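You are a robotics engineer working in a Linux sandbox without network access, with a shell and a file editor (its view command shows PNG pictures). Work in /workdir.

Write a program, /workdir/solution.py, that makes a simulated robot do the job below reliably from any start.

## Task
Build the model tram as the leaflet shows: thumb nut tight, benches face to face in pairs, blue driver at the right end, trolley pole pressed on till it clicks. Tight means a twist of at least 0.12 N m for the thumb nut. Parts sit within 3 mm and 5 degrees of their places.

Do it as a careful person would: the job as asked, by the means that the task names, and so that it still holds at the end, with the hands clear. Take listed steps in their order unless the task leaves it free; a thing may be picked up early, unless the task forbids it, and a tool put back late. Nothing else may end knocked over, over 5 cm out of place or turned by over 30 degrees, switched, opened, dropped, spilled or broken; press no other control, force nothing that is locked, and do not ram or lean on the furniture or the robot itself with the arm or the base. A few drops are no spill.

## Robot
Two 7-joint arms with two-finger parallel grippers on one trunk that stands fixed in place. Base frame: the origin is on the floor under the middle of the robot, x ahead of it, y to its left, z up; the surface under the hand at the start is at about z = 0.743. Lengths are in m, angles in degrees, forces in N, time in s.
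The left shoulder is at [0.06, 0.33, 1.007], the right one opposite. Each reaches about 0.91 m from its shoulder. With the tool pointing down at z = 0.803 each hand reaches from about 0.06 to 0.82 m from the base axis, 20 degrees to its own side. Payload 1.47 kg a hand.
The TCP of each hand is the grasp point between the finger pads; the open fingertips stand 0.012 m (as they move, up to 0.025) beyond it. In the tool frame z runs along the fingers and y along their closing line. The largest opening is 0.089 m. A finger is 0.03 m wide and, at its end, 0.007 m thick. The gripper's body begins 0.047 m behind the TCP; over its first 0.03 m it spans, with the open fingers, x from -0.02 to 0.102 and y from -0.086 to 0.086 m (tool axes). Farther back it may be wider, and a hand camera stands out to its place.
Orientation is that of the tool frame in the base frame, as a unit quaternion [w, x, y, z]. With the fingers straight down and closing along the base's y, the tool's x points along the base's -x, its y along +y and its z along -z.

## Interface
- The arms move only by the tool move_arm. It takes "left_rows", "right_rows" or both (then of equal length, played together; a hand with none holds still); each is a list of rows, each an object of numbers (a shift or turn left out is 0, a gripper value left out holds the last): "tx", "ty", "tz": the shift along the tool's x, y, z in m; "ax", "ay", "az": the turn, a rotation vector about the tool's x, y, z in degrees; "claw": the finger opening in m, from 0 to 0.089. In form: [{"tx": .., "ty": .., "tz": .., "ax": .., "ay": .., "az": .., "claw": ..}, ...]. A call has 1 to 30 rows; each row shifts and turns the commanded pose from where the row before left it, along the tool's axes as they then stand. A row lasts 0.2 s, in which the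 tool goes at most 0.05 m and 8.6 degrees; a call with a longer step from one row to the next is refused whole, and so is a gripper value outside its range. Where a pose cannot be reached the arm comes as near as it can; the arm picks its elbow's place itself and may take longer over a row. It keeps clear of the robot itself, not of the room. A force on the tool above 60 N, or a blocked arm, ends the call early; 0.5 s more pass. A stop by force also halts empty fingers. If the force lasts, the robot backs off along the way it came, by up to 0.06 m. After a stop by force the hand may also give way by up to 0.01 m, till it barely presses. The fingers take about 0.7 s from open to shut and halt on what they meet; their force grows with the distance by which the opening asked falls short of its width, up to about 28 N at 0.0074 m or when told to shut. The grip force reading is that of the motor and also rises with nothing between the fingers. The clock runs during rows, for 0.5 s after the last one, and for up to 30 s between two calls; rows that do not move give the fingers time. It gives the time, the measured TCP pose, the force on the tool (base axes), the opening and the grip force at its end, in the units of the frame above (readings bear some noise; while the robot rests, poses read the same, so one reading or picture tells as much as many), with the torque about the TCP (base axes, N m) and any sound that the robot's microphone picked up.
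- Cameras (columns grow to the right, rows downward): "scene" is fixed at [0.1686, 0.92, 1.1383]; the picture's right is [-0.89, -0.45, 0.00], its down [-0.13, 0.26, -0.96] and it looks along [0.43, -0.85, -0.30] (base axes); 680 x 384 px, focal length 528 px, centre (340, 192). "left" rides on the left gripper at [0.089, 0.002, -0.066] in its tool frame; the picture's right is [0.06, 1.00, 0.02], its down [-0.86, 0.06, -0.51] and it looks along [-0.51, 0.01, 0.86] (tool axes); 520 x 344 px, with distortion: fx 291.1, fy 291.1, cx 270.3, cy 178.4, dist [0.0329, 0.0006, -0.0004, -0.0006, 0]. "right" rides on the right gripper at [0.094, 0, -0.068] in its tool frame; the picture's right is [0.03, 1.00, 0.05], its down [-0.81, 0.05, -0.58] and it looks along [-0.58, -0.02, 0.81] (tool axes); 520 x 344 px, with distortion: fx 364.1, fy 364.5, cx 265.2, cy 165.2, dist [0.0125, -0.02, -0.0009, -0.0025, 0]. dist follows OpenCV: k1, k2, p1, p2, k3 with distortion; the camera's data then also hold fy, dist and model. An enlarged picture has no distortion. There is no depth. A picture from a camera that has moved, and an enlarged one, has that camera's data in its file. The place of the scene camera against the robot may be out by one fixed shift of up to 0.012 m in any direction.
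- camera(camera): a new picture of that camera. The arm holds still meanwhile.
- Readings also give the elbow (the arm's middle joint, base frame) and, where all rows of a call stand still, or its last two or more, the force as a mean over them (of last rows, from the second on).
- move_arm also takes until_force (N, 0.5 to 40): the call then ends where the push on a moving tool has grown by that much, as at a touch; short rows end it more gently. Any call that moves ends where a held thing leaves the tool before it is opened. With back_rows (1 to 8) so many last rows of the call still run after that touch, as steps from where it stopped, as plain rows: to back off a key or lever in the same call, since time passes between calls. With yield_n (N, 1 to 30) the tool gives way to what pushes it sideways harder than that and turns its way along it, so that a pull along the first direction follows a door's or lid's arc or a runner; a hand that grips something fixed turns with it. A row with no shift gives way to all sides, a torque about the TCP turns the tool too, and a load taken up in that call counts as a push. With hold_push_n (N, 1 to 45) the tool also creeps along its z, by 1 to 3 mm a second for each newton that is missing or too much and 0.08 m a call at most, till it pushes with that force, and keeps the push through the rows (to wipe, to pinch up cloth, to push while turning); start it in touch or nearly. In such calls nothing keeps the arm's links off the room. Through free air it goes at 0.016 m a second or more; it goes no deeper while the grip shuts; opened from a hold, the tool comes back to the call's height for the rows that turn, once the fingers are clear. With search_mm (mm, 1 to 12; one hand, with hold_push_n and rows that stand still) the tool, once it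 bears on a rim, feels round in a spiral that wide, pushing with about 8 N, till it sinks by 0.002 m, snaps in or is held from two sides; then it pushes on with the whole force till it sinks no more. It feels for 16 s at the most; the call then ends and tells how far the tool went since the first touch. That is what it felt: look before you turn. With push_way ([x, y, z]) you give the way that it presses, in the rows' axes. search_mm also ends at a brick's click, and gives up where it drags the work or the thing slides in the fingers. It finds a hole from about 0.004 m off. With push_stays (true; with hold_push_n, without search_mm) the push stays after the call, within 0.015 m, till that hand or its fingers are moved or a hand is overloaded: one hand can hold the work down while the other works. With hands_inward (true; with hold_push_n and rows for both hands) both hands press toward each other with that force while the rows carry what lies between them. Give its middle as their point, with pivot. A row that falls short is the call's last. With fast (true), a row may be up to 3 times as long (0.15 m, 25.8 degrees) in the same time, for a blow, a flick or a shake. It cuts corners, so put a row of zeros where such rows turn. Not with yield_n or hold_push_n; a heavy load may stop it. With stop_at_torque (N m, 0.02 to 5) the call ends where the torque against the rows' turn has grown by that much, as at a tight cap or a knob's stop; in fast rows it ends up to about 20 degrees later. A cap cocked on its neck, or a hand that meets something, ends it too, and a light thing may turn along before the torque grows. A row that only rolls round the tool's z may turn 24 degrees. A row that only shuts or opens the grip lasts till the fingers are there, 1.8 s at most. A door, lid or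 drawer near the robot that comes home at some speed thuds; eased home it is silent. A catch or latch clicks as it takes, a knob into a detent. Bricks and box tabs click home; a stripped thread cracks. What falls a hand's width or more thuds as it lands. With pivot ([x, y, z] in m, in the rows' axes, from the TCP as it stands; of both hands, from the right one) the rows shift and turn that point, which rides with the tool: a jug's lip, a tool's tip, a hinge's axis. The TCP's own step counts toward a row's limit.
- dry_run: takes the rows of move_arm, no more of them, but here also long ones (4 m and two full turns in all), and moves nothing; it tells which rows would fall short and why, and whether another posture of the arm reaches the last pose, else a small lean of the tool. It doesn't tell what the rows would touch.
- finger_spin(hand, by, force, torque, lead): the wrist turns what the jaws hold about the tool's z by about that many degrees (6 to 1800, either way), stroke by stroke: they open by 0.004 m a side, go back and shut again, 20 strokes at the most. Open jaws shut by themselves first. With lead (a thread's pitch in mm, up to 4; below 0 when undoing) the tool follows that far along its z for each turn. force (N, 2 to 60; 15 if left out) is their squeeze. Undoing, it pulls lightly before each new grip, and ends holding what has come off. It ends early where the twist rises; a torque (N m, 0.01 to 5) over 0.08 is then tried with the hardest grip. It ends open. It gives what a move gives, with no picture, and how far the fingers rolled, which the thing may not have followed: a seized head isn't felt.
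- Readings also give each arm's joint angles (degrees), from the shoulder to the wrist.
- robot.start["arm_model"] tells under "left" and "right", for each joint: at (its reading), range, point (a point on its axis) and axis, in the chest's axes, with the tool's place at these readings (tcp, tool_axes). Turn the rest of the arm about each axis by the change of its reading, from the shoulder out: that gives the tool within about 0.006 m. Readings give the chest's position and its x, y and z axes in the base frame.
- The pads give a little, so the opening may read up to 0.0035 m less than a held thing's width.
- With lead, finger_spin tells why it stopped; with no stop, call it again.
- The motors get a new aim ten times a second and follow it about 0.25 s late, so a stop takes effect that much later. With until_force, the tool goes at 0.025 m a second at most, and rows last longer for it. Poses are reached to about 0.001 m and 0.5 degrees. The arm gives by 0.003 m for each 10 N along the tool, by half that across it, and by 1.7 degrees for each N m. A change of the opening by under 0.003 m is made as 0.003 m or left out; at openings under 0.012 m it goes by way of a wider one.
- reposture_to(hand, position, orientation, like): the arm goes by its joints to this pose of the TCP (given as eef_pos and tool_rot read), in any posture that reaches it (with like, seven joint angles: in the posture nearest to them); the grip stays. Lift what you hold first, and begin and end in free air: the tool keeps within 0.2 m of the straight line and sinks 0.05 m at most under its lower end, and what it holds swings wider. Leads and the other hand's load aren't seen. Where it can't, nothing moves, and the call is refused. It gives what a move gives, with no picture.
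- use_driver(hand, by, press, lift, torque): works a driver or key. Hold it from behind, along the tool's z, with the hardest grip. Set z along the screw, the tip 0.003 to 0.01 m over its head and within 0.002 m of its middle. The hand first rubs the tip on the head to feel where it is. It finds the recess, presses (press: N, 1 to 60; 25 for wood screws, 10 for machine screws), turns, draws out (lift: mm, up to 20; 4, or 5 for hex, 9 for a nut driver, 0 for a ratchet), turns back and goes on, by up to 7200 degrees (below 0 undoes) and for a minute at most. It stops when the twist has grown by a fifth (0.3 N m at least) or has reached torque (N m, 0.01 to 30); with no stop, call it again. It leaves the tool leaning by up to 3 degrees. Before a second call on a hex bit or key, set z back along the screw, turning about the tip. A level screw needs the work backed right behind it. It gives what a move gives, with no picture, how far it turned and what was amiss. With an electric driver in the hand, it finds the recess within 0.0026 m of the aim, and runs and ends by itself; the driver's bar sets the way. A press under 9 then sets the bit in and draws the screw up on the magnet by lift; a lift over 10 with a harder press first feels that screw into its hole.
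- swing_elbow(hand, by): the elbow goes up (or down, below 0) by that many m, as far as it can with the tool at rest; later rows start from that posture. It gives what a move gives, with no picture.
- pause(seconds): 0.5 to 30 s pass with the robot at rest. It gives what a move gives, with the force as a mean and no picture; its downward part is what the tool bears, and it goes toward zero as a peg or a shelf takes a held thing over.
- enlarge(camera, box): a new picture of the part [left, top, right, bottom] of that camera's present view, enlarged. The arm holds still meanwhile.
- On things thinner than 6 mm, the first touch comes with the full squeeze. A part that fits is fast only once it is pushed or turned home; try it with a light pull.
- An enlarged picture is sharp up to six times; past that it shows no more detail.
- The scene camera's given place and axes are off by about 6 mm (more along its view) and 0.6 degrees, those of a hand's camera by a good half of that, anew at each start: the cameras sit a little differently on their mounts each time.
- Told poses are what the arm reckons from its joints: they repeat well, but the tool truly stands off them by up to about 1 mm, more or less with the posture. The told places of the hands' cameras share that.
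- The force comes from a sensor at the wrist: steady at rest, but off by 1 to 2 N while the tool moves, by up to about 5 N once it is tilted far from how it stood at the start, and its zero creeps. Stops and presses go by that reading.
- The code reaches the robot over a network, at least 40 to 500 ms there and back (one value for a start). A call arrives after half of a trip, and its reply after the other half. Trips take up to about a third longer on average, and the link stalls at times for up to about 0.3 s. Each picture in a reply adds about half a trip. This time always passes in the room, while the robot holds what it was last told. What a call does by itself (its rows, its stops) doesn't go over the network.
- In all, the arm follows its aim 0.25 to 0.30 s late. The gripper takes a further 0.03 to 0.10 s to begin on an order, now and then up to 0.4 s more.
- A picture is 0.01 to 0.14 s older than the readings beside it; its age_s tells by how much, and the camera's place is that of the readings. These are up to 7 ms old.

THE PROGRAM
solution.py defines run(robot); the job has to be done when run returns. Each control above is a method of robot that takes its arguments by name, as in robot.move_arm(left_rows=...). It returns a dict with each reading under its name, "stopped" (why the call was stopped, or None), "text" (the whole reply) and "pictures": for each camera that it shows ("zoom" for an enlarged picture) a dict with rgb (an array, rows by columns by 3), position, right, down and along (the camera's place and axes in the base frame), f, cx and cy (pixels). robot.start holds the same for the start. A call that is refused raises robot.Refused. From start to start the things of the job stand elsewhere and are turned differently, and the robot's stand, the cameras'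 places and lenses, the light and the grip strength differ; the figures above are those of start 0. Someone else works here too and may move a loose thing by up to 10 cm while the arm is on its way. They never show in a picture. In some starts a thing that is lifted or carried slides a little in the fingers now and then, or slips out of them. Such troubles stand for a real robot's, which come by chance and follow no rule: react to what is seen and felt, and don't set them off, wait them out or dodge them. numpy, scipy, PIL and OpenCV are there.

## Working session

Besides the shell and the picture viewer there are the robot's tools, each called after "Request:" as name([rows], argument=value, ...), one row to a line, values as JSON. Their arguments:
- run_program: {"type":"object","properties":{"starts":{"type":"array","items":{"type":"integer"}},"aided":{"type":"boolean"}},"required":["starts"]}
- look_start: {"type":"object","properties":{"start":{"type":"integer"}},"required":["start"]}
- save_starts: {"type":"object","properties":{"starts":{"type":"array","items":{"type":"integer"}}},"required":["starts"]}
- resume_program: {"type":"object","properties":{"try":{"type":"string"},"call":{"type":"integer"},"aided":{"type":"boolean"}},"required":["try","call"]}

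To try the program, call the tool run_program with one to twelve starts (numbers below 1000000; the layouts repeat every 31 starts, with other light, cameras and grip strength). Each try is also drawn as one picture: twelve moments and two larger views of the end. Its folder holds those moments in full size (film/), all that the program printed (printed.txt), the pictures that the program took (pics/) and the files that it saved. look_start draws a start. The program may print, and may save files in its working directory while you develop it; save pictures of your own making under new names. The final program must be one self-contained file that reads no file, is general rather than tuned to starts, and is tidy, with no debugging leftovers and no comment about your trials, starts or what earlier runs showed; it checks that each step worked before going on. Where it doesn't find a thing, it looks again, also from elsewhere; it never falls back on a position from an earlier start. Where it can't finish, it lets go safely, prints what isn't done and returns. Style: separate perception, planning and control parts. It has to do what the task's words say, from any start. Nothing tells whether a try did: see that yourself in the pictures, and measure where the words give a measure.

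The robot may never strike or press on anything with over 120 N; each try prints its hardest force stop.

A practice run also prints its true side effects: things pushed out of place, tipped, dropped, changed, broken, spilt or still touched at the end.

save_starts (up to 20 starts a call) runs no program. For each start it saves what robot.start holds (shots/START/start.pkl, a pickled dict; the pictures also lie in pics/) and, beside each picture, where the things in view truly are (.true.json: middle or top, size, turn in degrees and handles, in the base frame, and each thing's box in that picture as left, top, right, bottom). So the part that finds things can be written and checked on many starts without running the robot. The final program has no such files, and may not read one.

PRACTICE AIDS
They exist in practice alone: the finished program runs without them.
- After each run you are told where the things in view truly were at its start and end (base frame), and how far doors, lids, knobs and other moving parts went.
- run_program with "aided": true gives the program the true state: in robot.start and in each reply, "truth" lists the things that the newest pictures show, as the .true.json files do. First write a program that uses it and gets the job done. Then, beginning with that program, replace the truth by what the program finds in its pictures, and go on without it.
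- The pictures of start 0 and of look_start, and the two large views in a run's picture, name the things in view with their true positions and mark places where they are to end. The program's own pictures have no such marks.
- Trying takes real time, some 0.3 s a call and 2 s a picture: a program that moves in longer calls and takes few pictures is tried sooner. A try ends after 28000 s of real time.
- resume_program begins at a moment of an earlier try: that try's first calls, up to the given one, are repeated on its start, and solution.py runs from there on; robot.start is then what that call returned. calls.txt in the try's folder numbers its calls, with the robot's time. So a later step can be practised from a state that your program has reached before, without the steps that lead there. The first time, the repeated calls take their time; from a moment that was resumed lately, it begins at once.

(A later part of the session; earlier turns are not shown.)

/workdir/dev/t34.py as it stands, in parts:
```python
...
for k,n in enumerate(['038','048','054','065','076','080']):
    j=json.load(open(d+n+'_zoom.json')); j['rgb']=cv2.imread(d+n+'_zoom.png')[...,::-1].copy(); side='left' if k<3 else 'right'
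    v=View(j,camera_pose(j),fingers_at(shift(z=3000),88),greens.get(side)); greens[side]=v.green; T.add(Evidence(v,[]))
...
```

View /workdir/runs/090_start235/film.png

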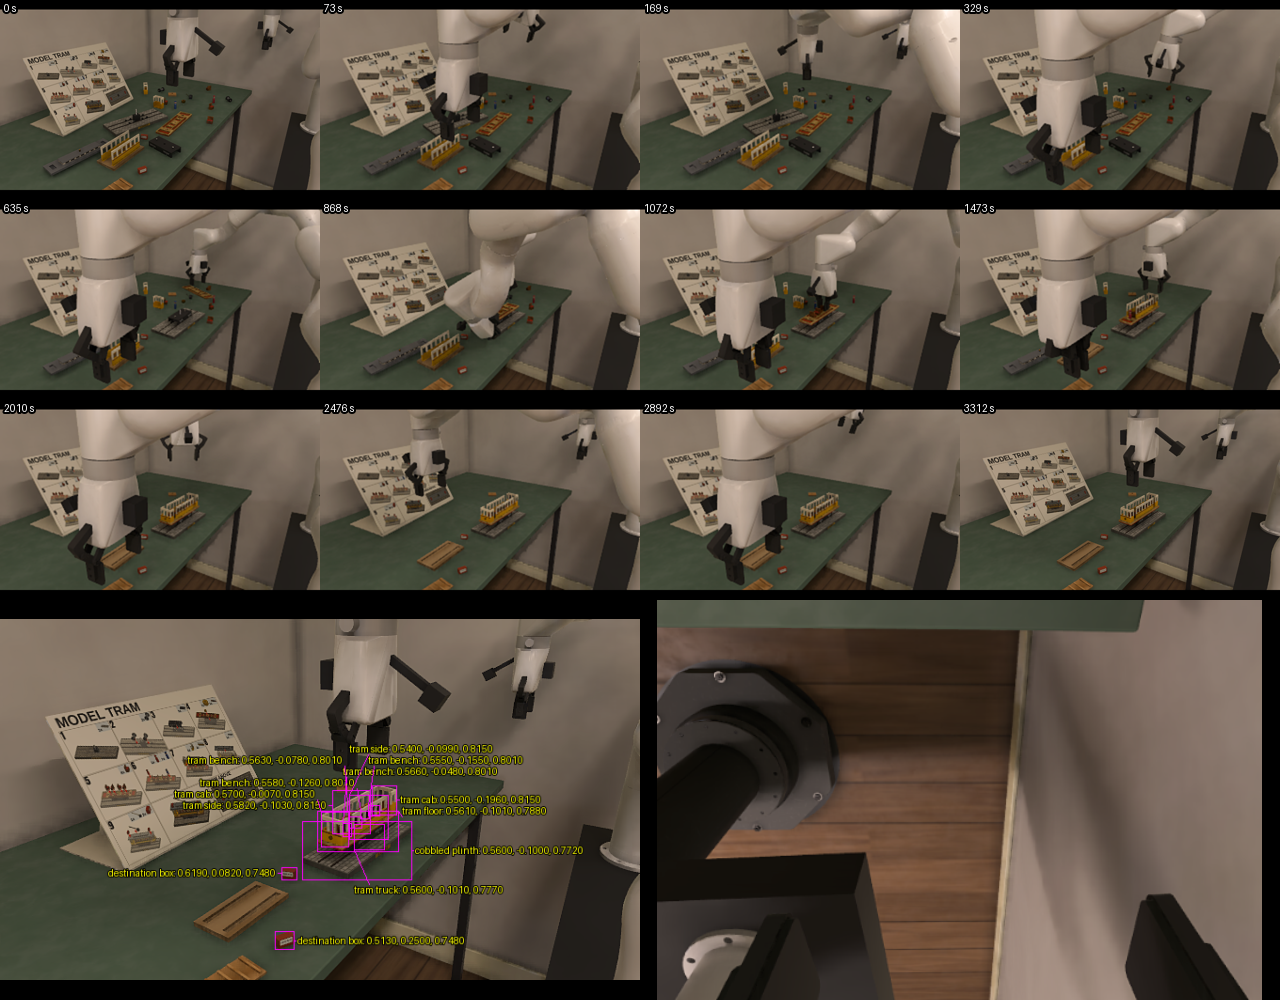

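View /workdir/runs/090_start241/film.png

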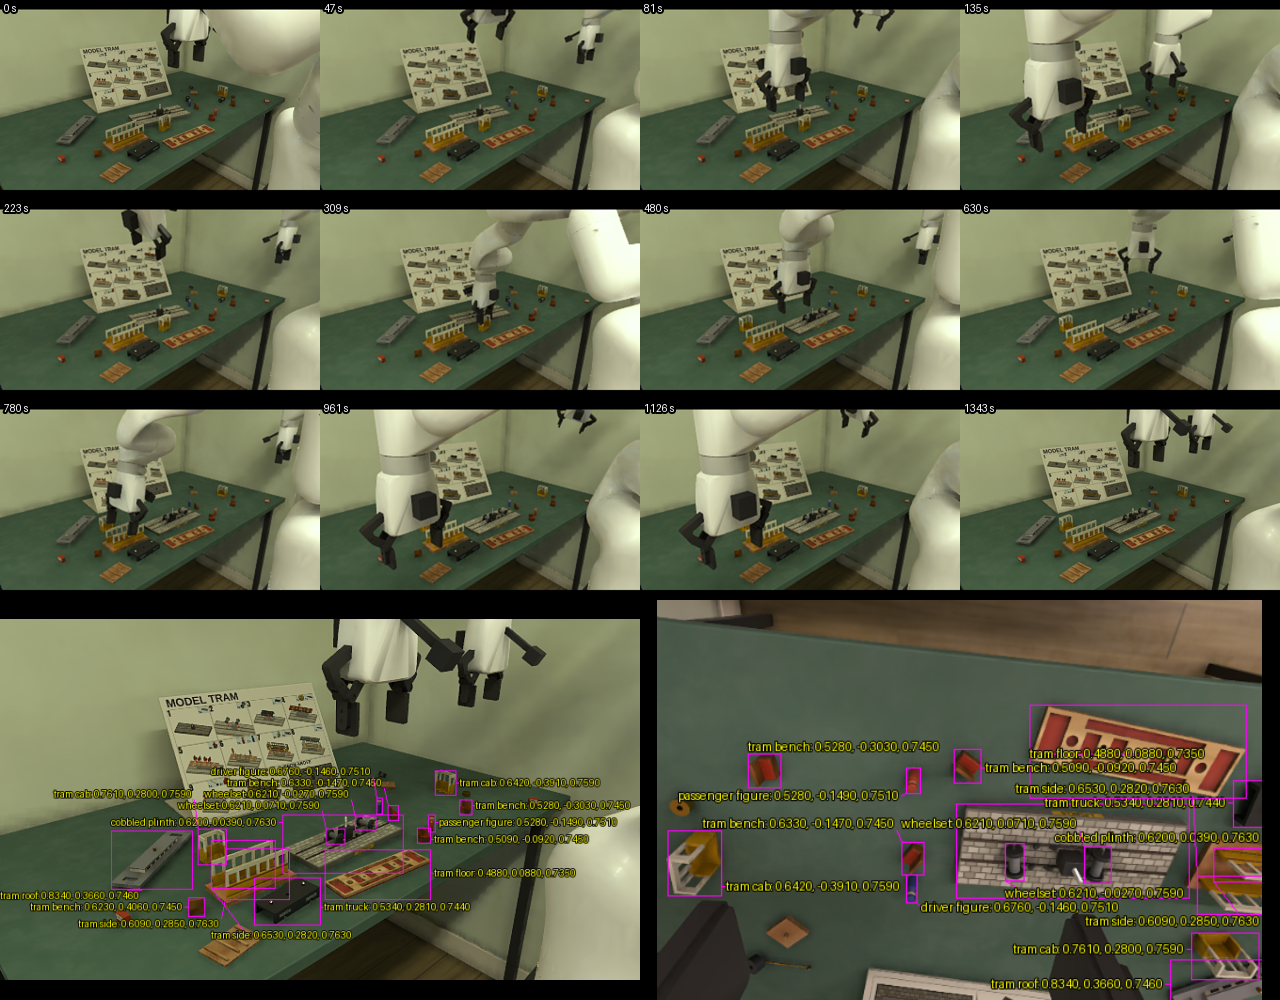

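```bash
cd /workdir; sed -n 90,260p src/h_eyes.py; cat src/d_fallen.py
```

```text
    def survey(self):
        """Looks over the table, from more places while anything is missing."""
        for arm in self._grand_tour():
            self.scan(arm)
            if not any(map(self.world.is_short_of, COUNTS)):
                return

    def _grand_tour(self):
        return itertools.chain(self._tour(SIDES, self.STATIONS), self._tour(SIDES, self.MORE_STATIONS))

    def search_everywhere(self, kind):
        """Looks all over the table for a missing part, then closely at whatever may be it or hide it."""
        world = self.world
        for surplus in (name for name in COUNTS if len(world.of_kind(name)) > world.left_to_build(name)):
            world.distrust(world.of_kind(surplus))
        self.search(kind)
        spots = [body.middle + 8 * Z for body in world.loose if body.kind in FIXTURES]
        if 'floor' in world.model:
            spots += list(apply(world.model['floor'].pose,
                                [(x, y, 15 - abs(y)) for y in (0, -40, 40) for x in (-75, 0, 75)]))
        for spot in spots:
            if not world.of_kind(kind):
                self._follow_up(kind, spot, 40)

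    def search(self, kind, point=None):
        """Looks around a point, or else from all stations, for a missing part that may lie any way and on anything."""
        world, leads, followed = self.world, [], []
        self.doubted.add(kind)
        if point is not None:
            point = np.r_[point[:2], world.terrain().height(point) + 12]
            leads.append((0.3, point))
        for arm in self._grand_tour() if point is None else self._circle(point, 350, ((60, 15), (-60, 15), (0, 15))):
            evidence = self.scan(arm)
            leads += clues(evidence, kind, self.table) if world.is_short_of(kind) else []
            new = (spot for strength, spot in sorted(leads, key=lambda lead: -lead[0]) if strength > 0.2
                   and all(norm(spot - old) > 15 + SHAPES[kind].radius / 4 for old in followed))
            for spot in itertools.islice(new, 2):
                if world.is_short_of(kind):
                    followed.append(spot)
                    self._follow_up(kind, spot)
            if not world.is_short_of(kind) or point is None and world.of_kind(kind):
                return

    def _follow_up(self, kind, spot, spread=15):
        body = self._pin_down(kind, spot, spread + SHAPES[kind].radius / 2)
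        if body:
            body.examined = kind not in MARKS
            self.world.note(body)

    def _pin_down(self, kind, spot, spread, supposed=None):
        """Looks at a spot from three sides, and returns the part that lies there in whatever way, or None."""
        world, level, radius = self.world, self.table.level, SHAPES[kind].radius
        around = spot + (radius + spread + 8) * np.vstack([np.eye(3), -np.eye(3)])
        evidences = [Evidence(arm.picture(around), world.known(supposed))
                     for arm in self._circle(spot, 200 + radius, ((100, -15), (0, 0), (-100, -15)),
                                             world.model.values())]
        guessed = likely_poses(evidences, kind, spot, spread, level) + ([supposed.pose] if supposed else [])
        guessed += [place for place in world.free_places(kind) if norm(place[:2, 3] - spot[:2]) < spread + 10]
        body = find_in_any_pose(evidences, kind, guessed, level)
        ground = Terrain(self.table, [*world.loose, *world.model.values()])
        is_borne = body and ground.above(apply(body.pose, body.shape.skin), 8) < 6
        return body.at(at_rest(body, level)) if is_borne else None

    def scan(self, arm):
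        """Takes in all that a camera sees from where it is, and returns the evidence of its wide view."""
        world, level = self.world, self.table.level
        wide = Evidence(arm.picture(), world.known())
        world.loose = [body for body in world.loose if not wide.denies(body)]
        kinds = [kind for kind in COUNTS if world.left_to_build(kind)]
        wide.explain(world.known())
        for blob in wide.blobs():
            spot = wide.view.on_level(blob.mean(0), level)
            if not wide.is_worth_a_look(blob, spot) or self.table.edge_gap(spot) < 0:
                continue
            corners = wide.view.on_level([blob.min(0) - 10, blob.max(0) + 10], level)
            close = Evidence(arm.picture(corners), world.known())
            for body in recognise(close, kinds, level):
                if (world.is_short_of(body.kind) or not self.doubted) and not any(map(body.is_same, self.refuted)):
                    world.note(body)
            wide.explain(world.known())
            if wide.covered[blob[:, 1], blob[:, 0]].mean() < 0.2 \
                    and any(close.sharpness(b) > 0.4 for b in close.main_blobs()):
                world.note(stray(wide.view, blob, level))
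        return wide

    def doubt(self, body):
        self.doubted.add(body.kind)
        body.examined = False

    def examine(self, body):
        """Looks closer where needed: at how a part that may have fallen lies, at a mark, or into the rack."""
        if body.examined:
            return
        if body.kind in (*self.doubted, 'pole'):
            found = self._pin_down(body.kind, body.middle, 12, body)
            if not found:
                self.refuted.append(body)
                self._give_up_on(body)
            body.pose = found.pose
        if body.kind in MARKS:
            self._read_mark(body)
        if body.kind == 'rack':
            self._check_slots(body)
        body.examined = True

    def _give_up_on(self, body):
        self.world.forget(body)
        raise Lost(f'the {body.kind} is not where it was', body.kind, body.middle)

    def _fit_or_forget(self, body, views, freedom, reach):
        others = self.world.known(body)
        lead = 0.1 if body.kind == 'pole' else 0.04
        fit = likelier(Fit(body, views, others, freedom, 2), Fit(body, views, others, freedom, reach), lead)
        paints, _ = Evidence(views[-1], others).rate(fit.body)
        if fit.quality + paints < 1.15 or fit.quality < (0.45 if body.kind in self.doubted else 0.55):
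            self._give_up_on(body)
        return fit.pose

    def _read_mark(self, body):
        arm = self.rig.nearest(body.middle)
        arm.open_wide()
        outward = heading(body.middle - shoulder(arm.side))
        for face in sorted(ENDS, key=lambda face: abs(abs(wrap(heading(face * body.pose[:3, 1]) - outward)) - 110)):
            self._look_at(arm, apply(body.pose, face * body.shape.high * Y), 240, heading(face * body.pose[:3, 1]), 0)
            view, others = arm.picture(body.surroundings(6)), self.world.known(body)
            body.pose = self._fit_or_forget(body, [view], RESTING, 5)
            front, back = sorted((body.pose, body.pose @ ABOUT_FACE[body.kind]),
                                 key=lambda p: apply(inv(p), view.eye)[1])
            strength = mark_strength(view, body.at(front), others)
            if strength is not None:
                body.pose = Fit(body.at(front if strength > 0.3 else back), [view], others, RESTING, 2).pose
                return
        raise Setback(f'the front of the {body.kind} cannot be seen')

    def _check_slots(self, rack):
        arm = self.rig.nearest(rack.middle)
        arm.open_wide()
        outward = heading(rack.middle - shoulder(arm.side))
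        self._look_at(arm, rack.middle, 260, outward + wrap(2 * (heading(rack.pose[:, 1]) - outward)) / 2, 0)
        self.world.forget(rack)
        evidence = Evidence(arm.picture(rack.surroundings(55)), self.world.known())
        best = max((Sighting([evidence], Body('rack', rack.pose, shape), reach=7)
                    for shape in VARIANTS['rack'] + VARIANTS['full rack']), key=lambda sighting: sighting.score)
        for body in best.body.members() if best.is_sound else ():
            body.examined = body.kind == 'rack'
            self.world.note(body)

    def locate(self, arm, body):
        """Finds the exact pose of a loose body in front of the hand."""
        looks_round = body.kind in FIGURES and abs(body.pose[2, 2]) > 0.9
        freedom = RESTING * (1, 1, 1, 1, 1, 0.001 if looks_round else 1)
        body.pose = self._fit_or_forget(body, [arm.picture(body.surroundings(10))], freedom, 7)

    def find_model(self):
        """Looks for the model from high above, in case that it was moved."""
        self.world.ground_model()
        model, others = self.world.assembly('plinth', True)
        for arm in self._circle(model.middle, 420, ((0, 15), (50, 15), (-50, 15))):
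            sighting = find_again(Evidence(arm.picture(), others), model)
            if sighting.is_sound:
                self.world.move_model(self.world.model['plinth'], sighting.body.pose)
                return
        raise Stuck('the model cannot be found', 'plinth')

    def check_load(self, arm, views, freedom=IN_FINGERS):
        """Finds how the held part sits in the fingers; it may have slid."""
        held, others, axes = arm.carried, self.world.known(), arm.pose[:3, :3]
        best = likelier(Fit(held, views, others, freedom, 2, axes), Fit(held, views, others, SLIDING, 10, axes), 0.08)
        if best.quality < 0.35 or not arm.holds():
            raise Setback(f'the {held.kind} does not sit right in the fingers')


# ======================================================================================
# Perception: finding a part that may lie any way, as after a fall
# ======================================================================================

class Portraits:
    """What shows of a part from directions all around: evenly spread points, their paints, and its area."""

    def __init__(self, kind):
        shape, rises = SHAPES[kind], np.degrees(np.arcsin(np.linspace(-0.997, 0.997, 300)))
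        frames = np.array([turn(Z * 137.5 * k) @ turn(Y * (90 - rise)) for k, rise in enumerate(rises)])[:, :3, :3]
        cell, shots = shape.radius / 32, []
        grid = pixel_grid((-36 * cell,) * 2, (36 * cell,) * 2, cell).reshape(-1, 2)
        for frame in frames:
            eye, rays = shape.middle + 280 * frame[:, 2], unit(grid @ frame[:, :2].T - 280 * frame[:, 2])
            depth, _, paint = shape.cast(eye, rays)
            hits = np.flatnonzero(np.isfinite(depth))
            some = hits[np.linspace(0, len(hits) - 1, 120).astype(int)]
            shots.append((eye + rays[some] * depth[some, None], paint[some], len(hits) * cell ** 2))
        self.shape, self.directions = shape, frames[:, :, 2]
        self.points, self.paints, self.areas = map(np.array, zip(*shots))
        self.usual_area = np.median(self.areas)

    def explained_areas(self, poses, evidence, lead):
        """How much more of a view the part would explain at each pose, given each paint's lead in each pixel."""
        view = evidence.view
        toward_eye = (view.eye - apply_each(poses, self.shape.middle[None])) @ poses[:, :3, :3]
        shot = (toward_eye[:, 0] @ self.directions.T).argmax(1)
        points = apply_each(poses, self.points[shot])
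        pixels = view.project(points)
        column, row = np.moveaxis(np.clip(np.rint(pixels), 0, view.size - 1).astype(int), -1, 0)
        is_in_front = norm(points - view.eye) < evidence.depth[row, column] + 3
        leads = np.where(is_in_front, lead[self.paints[shot], row, column], -0.15)
        return (leads * view.shows(pixels)).mean(1) * self.areas[shot]


@functools.cache
def portraits_of(kind):
    return Portraits(kind)


def centred(shape, middles, turns):
    """The poses of a shape with its middle at some points."""
    poses = np.tile(np.eye(4), (len(middles), 1, 1))
    poses[:, :3, :3], poses[:, :3, 3] = turns.as_matrix(), middles - turns.apply(shape.middle)
    return poses


def likely_poses(evidences, kind, spot, spread, level):
    """Lets many random poses above the table climb to where they explain most; returns the best ones, all different."""
    portraits, shape, random = portraits_of(kind), SHAPES[kind], np.random.default_rng(0)
    turns = Rotation.from_quat(random.normal(size=(3000, 4)))
    middles = spot + random.uniform(-spread, spread, (len(turns), 3)) * (1, 1, 0.5)
    for scale, kept in zip(np.geomspace(1, 0.08, 14), np.geomspace(600, 60, 14).astype(int)):
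        stride, count = scale * (4 + shape.radius / 12), 6000 // len(turns)
        steps = random.normal(size=(count, len(turns), 6)) * (np.arange(count) > 0)[:, None, None]
        parent = np.tile(np.arange(len(turns)), count)
        middles = middles[parent] + stride * steps[..., :3].reshape(-1, 3)
        turns = Rotation.from_rotvec(0.25 * scale * steps[..., 3:].reshape(-1, 3)) * turns[parent]
        middles[:, 2] = np.maximum(middles[:, 2],
                                   level - 2 - (turns.as_matrix()[:, 2] @ (shape.hull - shape.middle).T).min(1))
        poses = centred(shape, middles, turns)
        scores = sum(portraits.explained_areas(poses, evidence, evidence.blurred_lead(shape.paints, spot, stride / 2))
                     for evidence in evidences).reshape(count, -1)
        best = np.argsort(-scores.max(0))[:kept]
        best += scores.argmax(0)[best] * scores.shape[1]
        middles, turns = middles[best], turns[best]
    distinct = []
    for pose in centred(shape, middles, turns):
        if not any(norm(gap(pose @ likeness, other, shape.middle)) < 25
                   for other in distinct for likeness in likenesses(kind)):
            distinct.append(pose)
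    return distinct[:8]


def find_in_any_pose(evidences, kind, guessed, level):
    """The part, not known yet, that views from several sides show near one of some guessed poses; or None."""
    def is_real(sighting):
        body, parts = sighting.body, [other for other in evidences[0].known if other.kind not in FIXTURES]
        has_room = not any(body.is_same(part) or body.penetrates(part) for part in parts)
        news = np.mean([portraits_of(kind).explained_areas(body.pose[None], evidence, evidence.lead)
                        for evidence in evidences])
        stands_out = sighting.fit.quality + news / portraits_of(kind).usual_area > 0.69
        return sighting.is_sound and stands_out and has_room and body.hull[:, 2].min() > level - 5

    def best_of(poses):
        sightings = [Sighting(evidences, Body(kind, pose), ANY_POSE / 2) for pose in poses]
        return max(sightings, key=lambda sighting: sighting.score + is_real(sighting))

    pose, middle = best_of(guessed).body.pose, SHAPES[kind].middle
    best = best_of([pose @ shift(*middle) @ turn(half_turn) @ shift(*-middle)
                    for half_turn in 180 * np.eye(4, 3)] + [pose])
    return best.body if is_real(best) else None


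def clues(evidence, kind, table):
    """The spots where a view best suggests a part of some kind, with the share of it that each would make up."""
    view, shape = evidence.view, SHAPES[kind]
    lead = np.maximum(evidence.lead[np.unique(shape.paints)].max(0), 0) * evidence.within
    pixel = view.pixel_size(view.on_level(view.centre, table.level))
    share = cv2.GaussianBlur(lead, (0, 0), 0.35 * np.sqrt(portraits_of(kind).usual_area) / pixel)
    found = []
    while len(found) < 4 and share.max() > 0.1:
        _, strength, _, (column, row) = cv2.minMaxLoc(share)
        distance = min(evidence.depth[row, column], norm(view.on_level((column, row), table.level) - view.eye))
        found.append((strength, view.eye + view.rays((column, row)) * (distance - 10)))
        cv2.circle(share, (column, row), int((shape.radius + 10) / pixel), 0, -1)
    return [(strength, spot) for strength, spot in found if table.edge_gap(spot) > 3]
```

```bash
cd /workdir/dev && cat sheet.py; ls ../runs/090_start241/pics | grep zoom.png | sed 's/_zoom.png//' | sort -n | tr '\n' ' '; echo; ls ../runs/090_start235/pics | grep zoom.png | sed 's/_zoom.png//' | sort -n | tr '\n' ' '; echo; awk '$2>1380 && $2<1600 && $4=="enlarge"{printf "%s@%s ",$1,$2}' ../runs/090_start235/calls.txt; echo;  awk '$2>470 && $2<680 && $4=="enlarge"{printf "%s@%s ",$1,$2}' ../runs/090_start241/calls.txt; echo; cat ../runs/090_start241/pics/$(ls ../runs/090_start241/pics | grep zoom.json | head -1)
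```

```text
import sys,glob,os,cv2,numpy as np
# usage: sheet.py RUN_startN lo hi [W]   (lo, hi and labels are call numbers)
run,lo,hi=sys.argv[1],int(sys.argv[2]),int(sys.argv[3]); W=int(sys.argv[4]) if len(sys.argv)>4 else 400; H=W*344//520; C=1600//W
fs=[f for _,f in sorted((int(os.path.basename(f).split('_')[0]),f) for f in glob.glob(f'/workdir/runs/{run}/pics/*zoom.png'))]
calls=[int(l.split()[0]) for l in open(f'/workdir/runs/{run}/calls.txt') if 'enlarge' in l]
ims=[]
for n,f in zip(calls[-len(fs):],fs):
    if not lo<=n<=hi: continue
    im=cv2.imread(f); s=min(W/im.shape[1],H/im.shape[0]); im=cv2.resize(im,None,fx=s,fy=s,interpolation=cv2.INTER_AREA)[:H,:W]
    c=np.zeros((H,W,3),np.uint8); c[:im.shape[0],:im.shape[1]]=im; cv2.putText(c,str(n),(5,20),0,.7,(255,255,255),2); ims.append(c)
while len(ims)%C: ims.append(ims[0]*0)
cv2.imwrite('/workdir/dev/v/a.png',np.vstack([np.hstack(ims[i:i+C]) for i in range(0,len(ims),C)]))
029 046 054 066 084 090 099 102 106 109 113 118 121 123 125 138 141 145 148 151 155 157 159 161 170 171 172 174 175 176 177 182 183 184 185 187 188 191 199 208 209 210 211 212 213 215 216 224 228 234 243 252 260 274 282 283 287 288 294 299 310 320 338 341 342 345 350 354 358 362 368 371 375 379 384 388 392 396 400 404 408 412 417 421 425 429 430 435 436 440 446 449 458 463 467 474 478 483 488 497 501 506 511 519 523 527 535 539 544 553 557 561 565 569 573 577 581 585 588 596 602 607 613 617 621 625 633 638 642 647 655 659 663 671 675 679 686 690 695 700 704 708 711 715 719 724 732 737 741 748 752 756 761 770 774 778 783 793 797 801 809 813 817 824 828 832 836 840 845 
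022 036 042 054 066 073 080 084 087 091 097 100 103 105 107 119 123 126 130 133 139 141 143 146 153 154 155 156 157 159 160 167 168 169 173 182 183 184 185 190 191 192 193 194 195 196 198 201 202 203 210 218 225 234 243 252 262 272 273 276 277 284 288 298 306 310 315 320 330 331 334 335 341 349 357 361 367 378 387 390 397 402 411 412 416 417 490 510 519 528 529 532 533 540 549 558 559 562 563 571 576 585 586 589 590 598 603 612 621 632 633 636 637 644 649 659 660 663 664 671 676 684 685 688 689 697 706 709 713 721 724 732 738 746 749 756 767 770 774 778 786 787 790 791 798 804 816 824 833 834 837 838 846 850 851 852 853 854 855 856 857 858 859 860 864 865 866 867 868 869 870 871 872 873 874 881 890 893 907 910 913 917 921 924 927 931 932 933 934 935 936 937 938 939 940 941 945 946 948 949 950 951 952 953 954 955 956 964 969 972 979 983 986 992 996 1001 1005 1012 1016 1020 1024 1032 1036 1040 1048 1053 1057 1064 1068 1072 1080 1086 1090 1095 1099 1103 1107 1111 1116 1121 1125 1129 1133 1137 1142 1146 1150 1154 1159 1163 1167 1171 1174 1178 1182 1186 1190 1194 1202 1207 1212 1219 1223 1226 1232 1236 1240 1244 1252 1256 1260 1264 1273 1277 1281 1288 1292 1296 1303 1308 1312 1319 1325 1329 1333 1337 1341 1345 1349 1353 1358 1363 1367 1371 1375 1379 1383 1387 1391 1396 1400 1404 1408 1411 1415 1420 1423 1427 1431 1441 1446 1451 1459 1463 1466 1472 1476 1480 1484 1492 1496 1500 1504 1513 1517 1521 1528 1532 1536 1543 1547 1551 1558 1562 1567 1571 1575 1579 1583 1587 1591 1596 1600 1604 1608 1612 1616 1620 1624 1628 1634 1638 1642 1646 1649 1653 1657 1660 1664 
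694@1386.6 704@1406.5 707@1412.4 711@1419.9 715@1428.8 723@1445.2 724@1445.9 727@1452.6 728@1453.3 735@1469.3 740@1481.1 752@1504.7 760@1519.1 769@1538.4 770@1539.1 773@1545.9 774@1546.6 781@1562.3 785@1568.3 786@1569.0 787@1569.8 788@1570.5 789@1571.2 790@1572.0 791@1572.6 792@1573.3 793@1574.0 794@1574.7 795@1575.4 799@1583.0 800@1583.8 801@1584.5 802@1585.2 803@1585.9 804@1586.7 805@1587.3 806@1588.1 807@1588.8 808@1589.4 809@1590.1 
299@470.2 302@475.4 306@481.1 310@486.9 314@498.4 318@504.2 323@511.9 326@520.0 330@528.3 334@534.1 338@539.9 342@551.8 346@557.6 350@563.4 353@571.9 357@578.8 361@584.5 365@590.5 369@602.3 373@608.1 377@613.9 381@625.7 382@625.9 386@632.1 387@632.4 391@639.5 397@651.0 400@654.1 408@666.7 413@675.9 417@679.8 
{"position": [0.4931, 0.1622, 1.2061], "right": [0.9548, -0.0862, 0.2846], "down": [-0.1407, -0.9741, 0.177], "along": [0.2619, -0.209, -0.9421], "f": 317.9, "cx": 253.6, "cy": 173.2, "age_s": 0.044}
```

```bash
cd /workdir/dev && python3 sheet.py 090_start241 284 326 400 && cp v/a.png v/b.png && python3 sheet.py 090_start235 778 850 200; sed -n 808,850p ../runs/090_start235/calls.txt | tr '\n' ';'; grep -n "class Sighting" -A 45 ../src/d_detect.py | cut -d- -f2-; sed -n 107,165p ../src/d_detect.py
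```

```text
808 1589.4 s enlarge;809 1590.1 s enlarge;810 1593.4 s dry_run;811 1596.8 s move_arm;812 1599.4 s move_arm;813 1601.0 s move_arm;814 1601.5 s dry_run;815 1605.6 s move_arm;816 1606.1 s enlarge;817 1608.4 s move_arm;818 1611.2 s move_arm;819 1613.0 s move_arm;820 1614.9 s move_arm;821 1616.7 s move_arm;822 1617.2 s dry_run;823 1622.0 s move_arm;824 1625.5 s move_arm;825 1626.0 s enlarge;826 1629.2 s move_arm;827 1630.6 s move_arm;828 1631.1 s enlarge;829 1633.2 s move_arm;830 1635.0 s move_arm;831 1637.1 s move_arm;832 1637.6 s dry_run;833 1639.0 s move_arm;834 1640.9 s reposture_to;835 1644.5 s move_arm;836 1646.6 s move_arm;837 1648.4 s move_arm;838 1648.9 s dry_run;839 1653.1 s move_arm;840 1654.9 s move_arm;841 1655.3 s enlarge;842 1657.3 s dry_run;843 1660.9 s move_arm;844 1661.4 s enlarge;845 1662.7 s dry_run;846 1666.1 s move_arm;847 1666.5 s enlarge;848 1667.4 s dry_run;849 1671.6 s move_arm;850 1673.2 s move_arm;217:class Sighting:
    """A guess at a body, fitted to views and judged by its edges and its paints."""

    def __init__(self, evidences, body, freedom=None, reach=None):
        if freedom is None:
            freedom = RESTING if body.pose[2, 2] > 0.999 else LYING
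        self.fit = Fit(body, [evidence.view for evidence in evidences], evidences[0].beside(body), freedom,
                       reach or max(3.0, 0.08 * body.shape.radius))
        self.body = self.fit.body
        paints, shown = np.array([evidence.rate(self.body) for evidence in evidences]).T
        self.paints, self.shown = paints @ shown / (shown.sum() + 1e-6), shown.max()
        self.score = (self.paints + self.fit.quality) / 2
        self.is_sound = self.shown > 0.5 and self.score > (0.5 if body.kind in VARIANTS else 0.62)


def guesses(evidence, blob, kinds, levels):
    """Bodies that rest in their usual way and may explain a blob, with their scores, the best first."""
    view, cache, found = evidence.view, {}, []
    for kind, level in itertools.product(kinds, levels):
        for up in usual_ups(kind):
            height = Body(kind, resting(kind, up, 0, Z * level)).middle[2]
            spot = np.r_[view.on_level(blob.mean(0), height)[:2], level]
            sketch = Sketch(view, Body(kind, resting(kind, up, 45, spot)))
            if sketch.inside.sum() * sketch.cell ** 2 > 5 * len(blob):
                continue

            def tried(yaw, spot):
                return *evidence.slide(Body(kind, resting(kind, up, yaw, spot)), blob, cache), yaw

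            full = 30 if kind in ROUND else 360 if kind in ONE_WAY else 180
            coarse = [tried(yaw, spot) for yaw in range(0, full, 6 if kind == 'pole' else 20)]
            peaks = [c for k, c in enumerate(coarse) if c[0] >= max(coarse[k - 1][0], coarse[(k + 1) % len(coarse)][0])]
            for best in sorted(peaks, key=lambda c: -c[0])[:2]:
                for step in (8, 3) if best[0] > 0.1 else ():
                    there = np.r_[best[1].middle[:2], level]
                    best = max((tried(best[2] + k * step, there) for k in (-1, 0, 1)), key=lambda c: c[0])
                found.append(best[:2])
    return sorted(found, key=lambda guess: -guess[0])


def identify(evidence, blob, kinds, table_level):
    """The bodies that best explain a blob: one thing, the rack with what stands in it, or none if too little shows."""
    def merit(sighting):
        return sighting.score + 0.25 * min(0.8, coverage(evidence.view, sighting.body, blob))

    sightings = []
        seeming = 0.4 * (1 - self.match[0]) + 0.6 * self.match
        self.gain = (seeming * self.strange + (1.4 * self.match - 1) * explained * ~self.covered) * self.open
        self.lead = self.gain + (self.match - expected) * explained * self.covered * self.open

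    def blurred_lead(self, paints, spot, blur):
        lead = np.zeros_like(self.lead)
        for paint in np.unique(paints):
            lead[paint] = cv2.blur(self.lead[paint], (int(3 * blur / self.view.pixel_size(spot)) | 1,) * 2)
        return lead

    def blobs(self):
        """The pixels of each unexplained patch on the table, the largest first."""
        mask = self.within & (self.strange > 0.5)
        mask = cv2.morphologyEx(mask.astype(np.uint8), cv2.MORPH_CLOSE, np.ones((3, 3), np.uint8))
        labels = cv2.connectedComponents(mask)[1]
        kept = labels[stout(mask > 0, int(np.clip(self.view.f / 200, 2, 12)))]
        return sorted((np.argwhere(labels == k)[:, ::-1] for k in np.unique(kept)), key=len, reverse=True)

    def main_blobs(self):
        """The blobs that show whole, or in the middle of the picture."""
        return [blob for blob in self.blobs()
                if self.wholeness(blob) > 0.9 or self.view.shows(blob, self.view.size / 3).any()]

    def sharpness(self, blob):
        """The share of a blob's free border that is a sharp edge; it is small for a shadow."""
        mask, edges = self.mask(blob), grown(steepness(self.view) > 0.085, 3)
        border = grown(mask, 1) & (mask == 0) & ~grown(self.covered, 4)
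        return (edges & border).sum() / (border.sum() + 10)

    def mask(self, blob):
        mask = np.zeros_like(self.strange)
        mask[blob[:, 1], blob[:, 0]] = 1
        return mask

    def wholeness(self, blob):
        """The share of a blob's border that is not cut off by a finger or by the picture's edge."""
        mask = np.pad(self.mask(blob), 5)
        return np.pad(self.open, 5)[grown(mask, 5) & ~grown(mask, 4)].mean()

    def is_worth_a_look(self, blob, spot):
        """Whether a blob is whole, of a part's size at least, and still unexplained."""
        area = self.strange[blob[:, 1], blob[:, 0]].sum()
        return area > 0.4 * len(blob) and area * self.view.pixel_size(spot) ** 2 > 60 and self.wholeness(blob) > 0.8

    def denies(self, body):
        """Whether a body should show, but does not."""
        score, shown = self.rate(body)
        if shown > 0.9 and body.kind == 'stray':
            return self.strange[silhouette(self.view, self.view.project(body.hull))].mean() < 0.17
        return shown > 0.9 and score < 0.3

    def levels(self, blob, table_level):
        """The heights of the level surfaces that lie behind a blob."""
        rays = self.view.rays(blob[::1 + len(blob) // 300])
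        depth, normal, _, owner = cast(self.known, self.view.eye, rays)
        heights = np.where(owner < 0, table_level, self.view.eye[2] + depth * rays[:, 2])[normal[:, 2] > 0.99]
        values, counts = np.unique(heights.round(1), return_counts=True)
        return [values[k] for k in np.argsort(-counts)[:3] if counts[k] > 0.1 * len(heights)] or [table_level]
```

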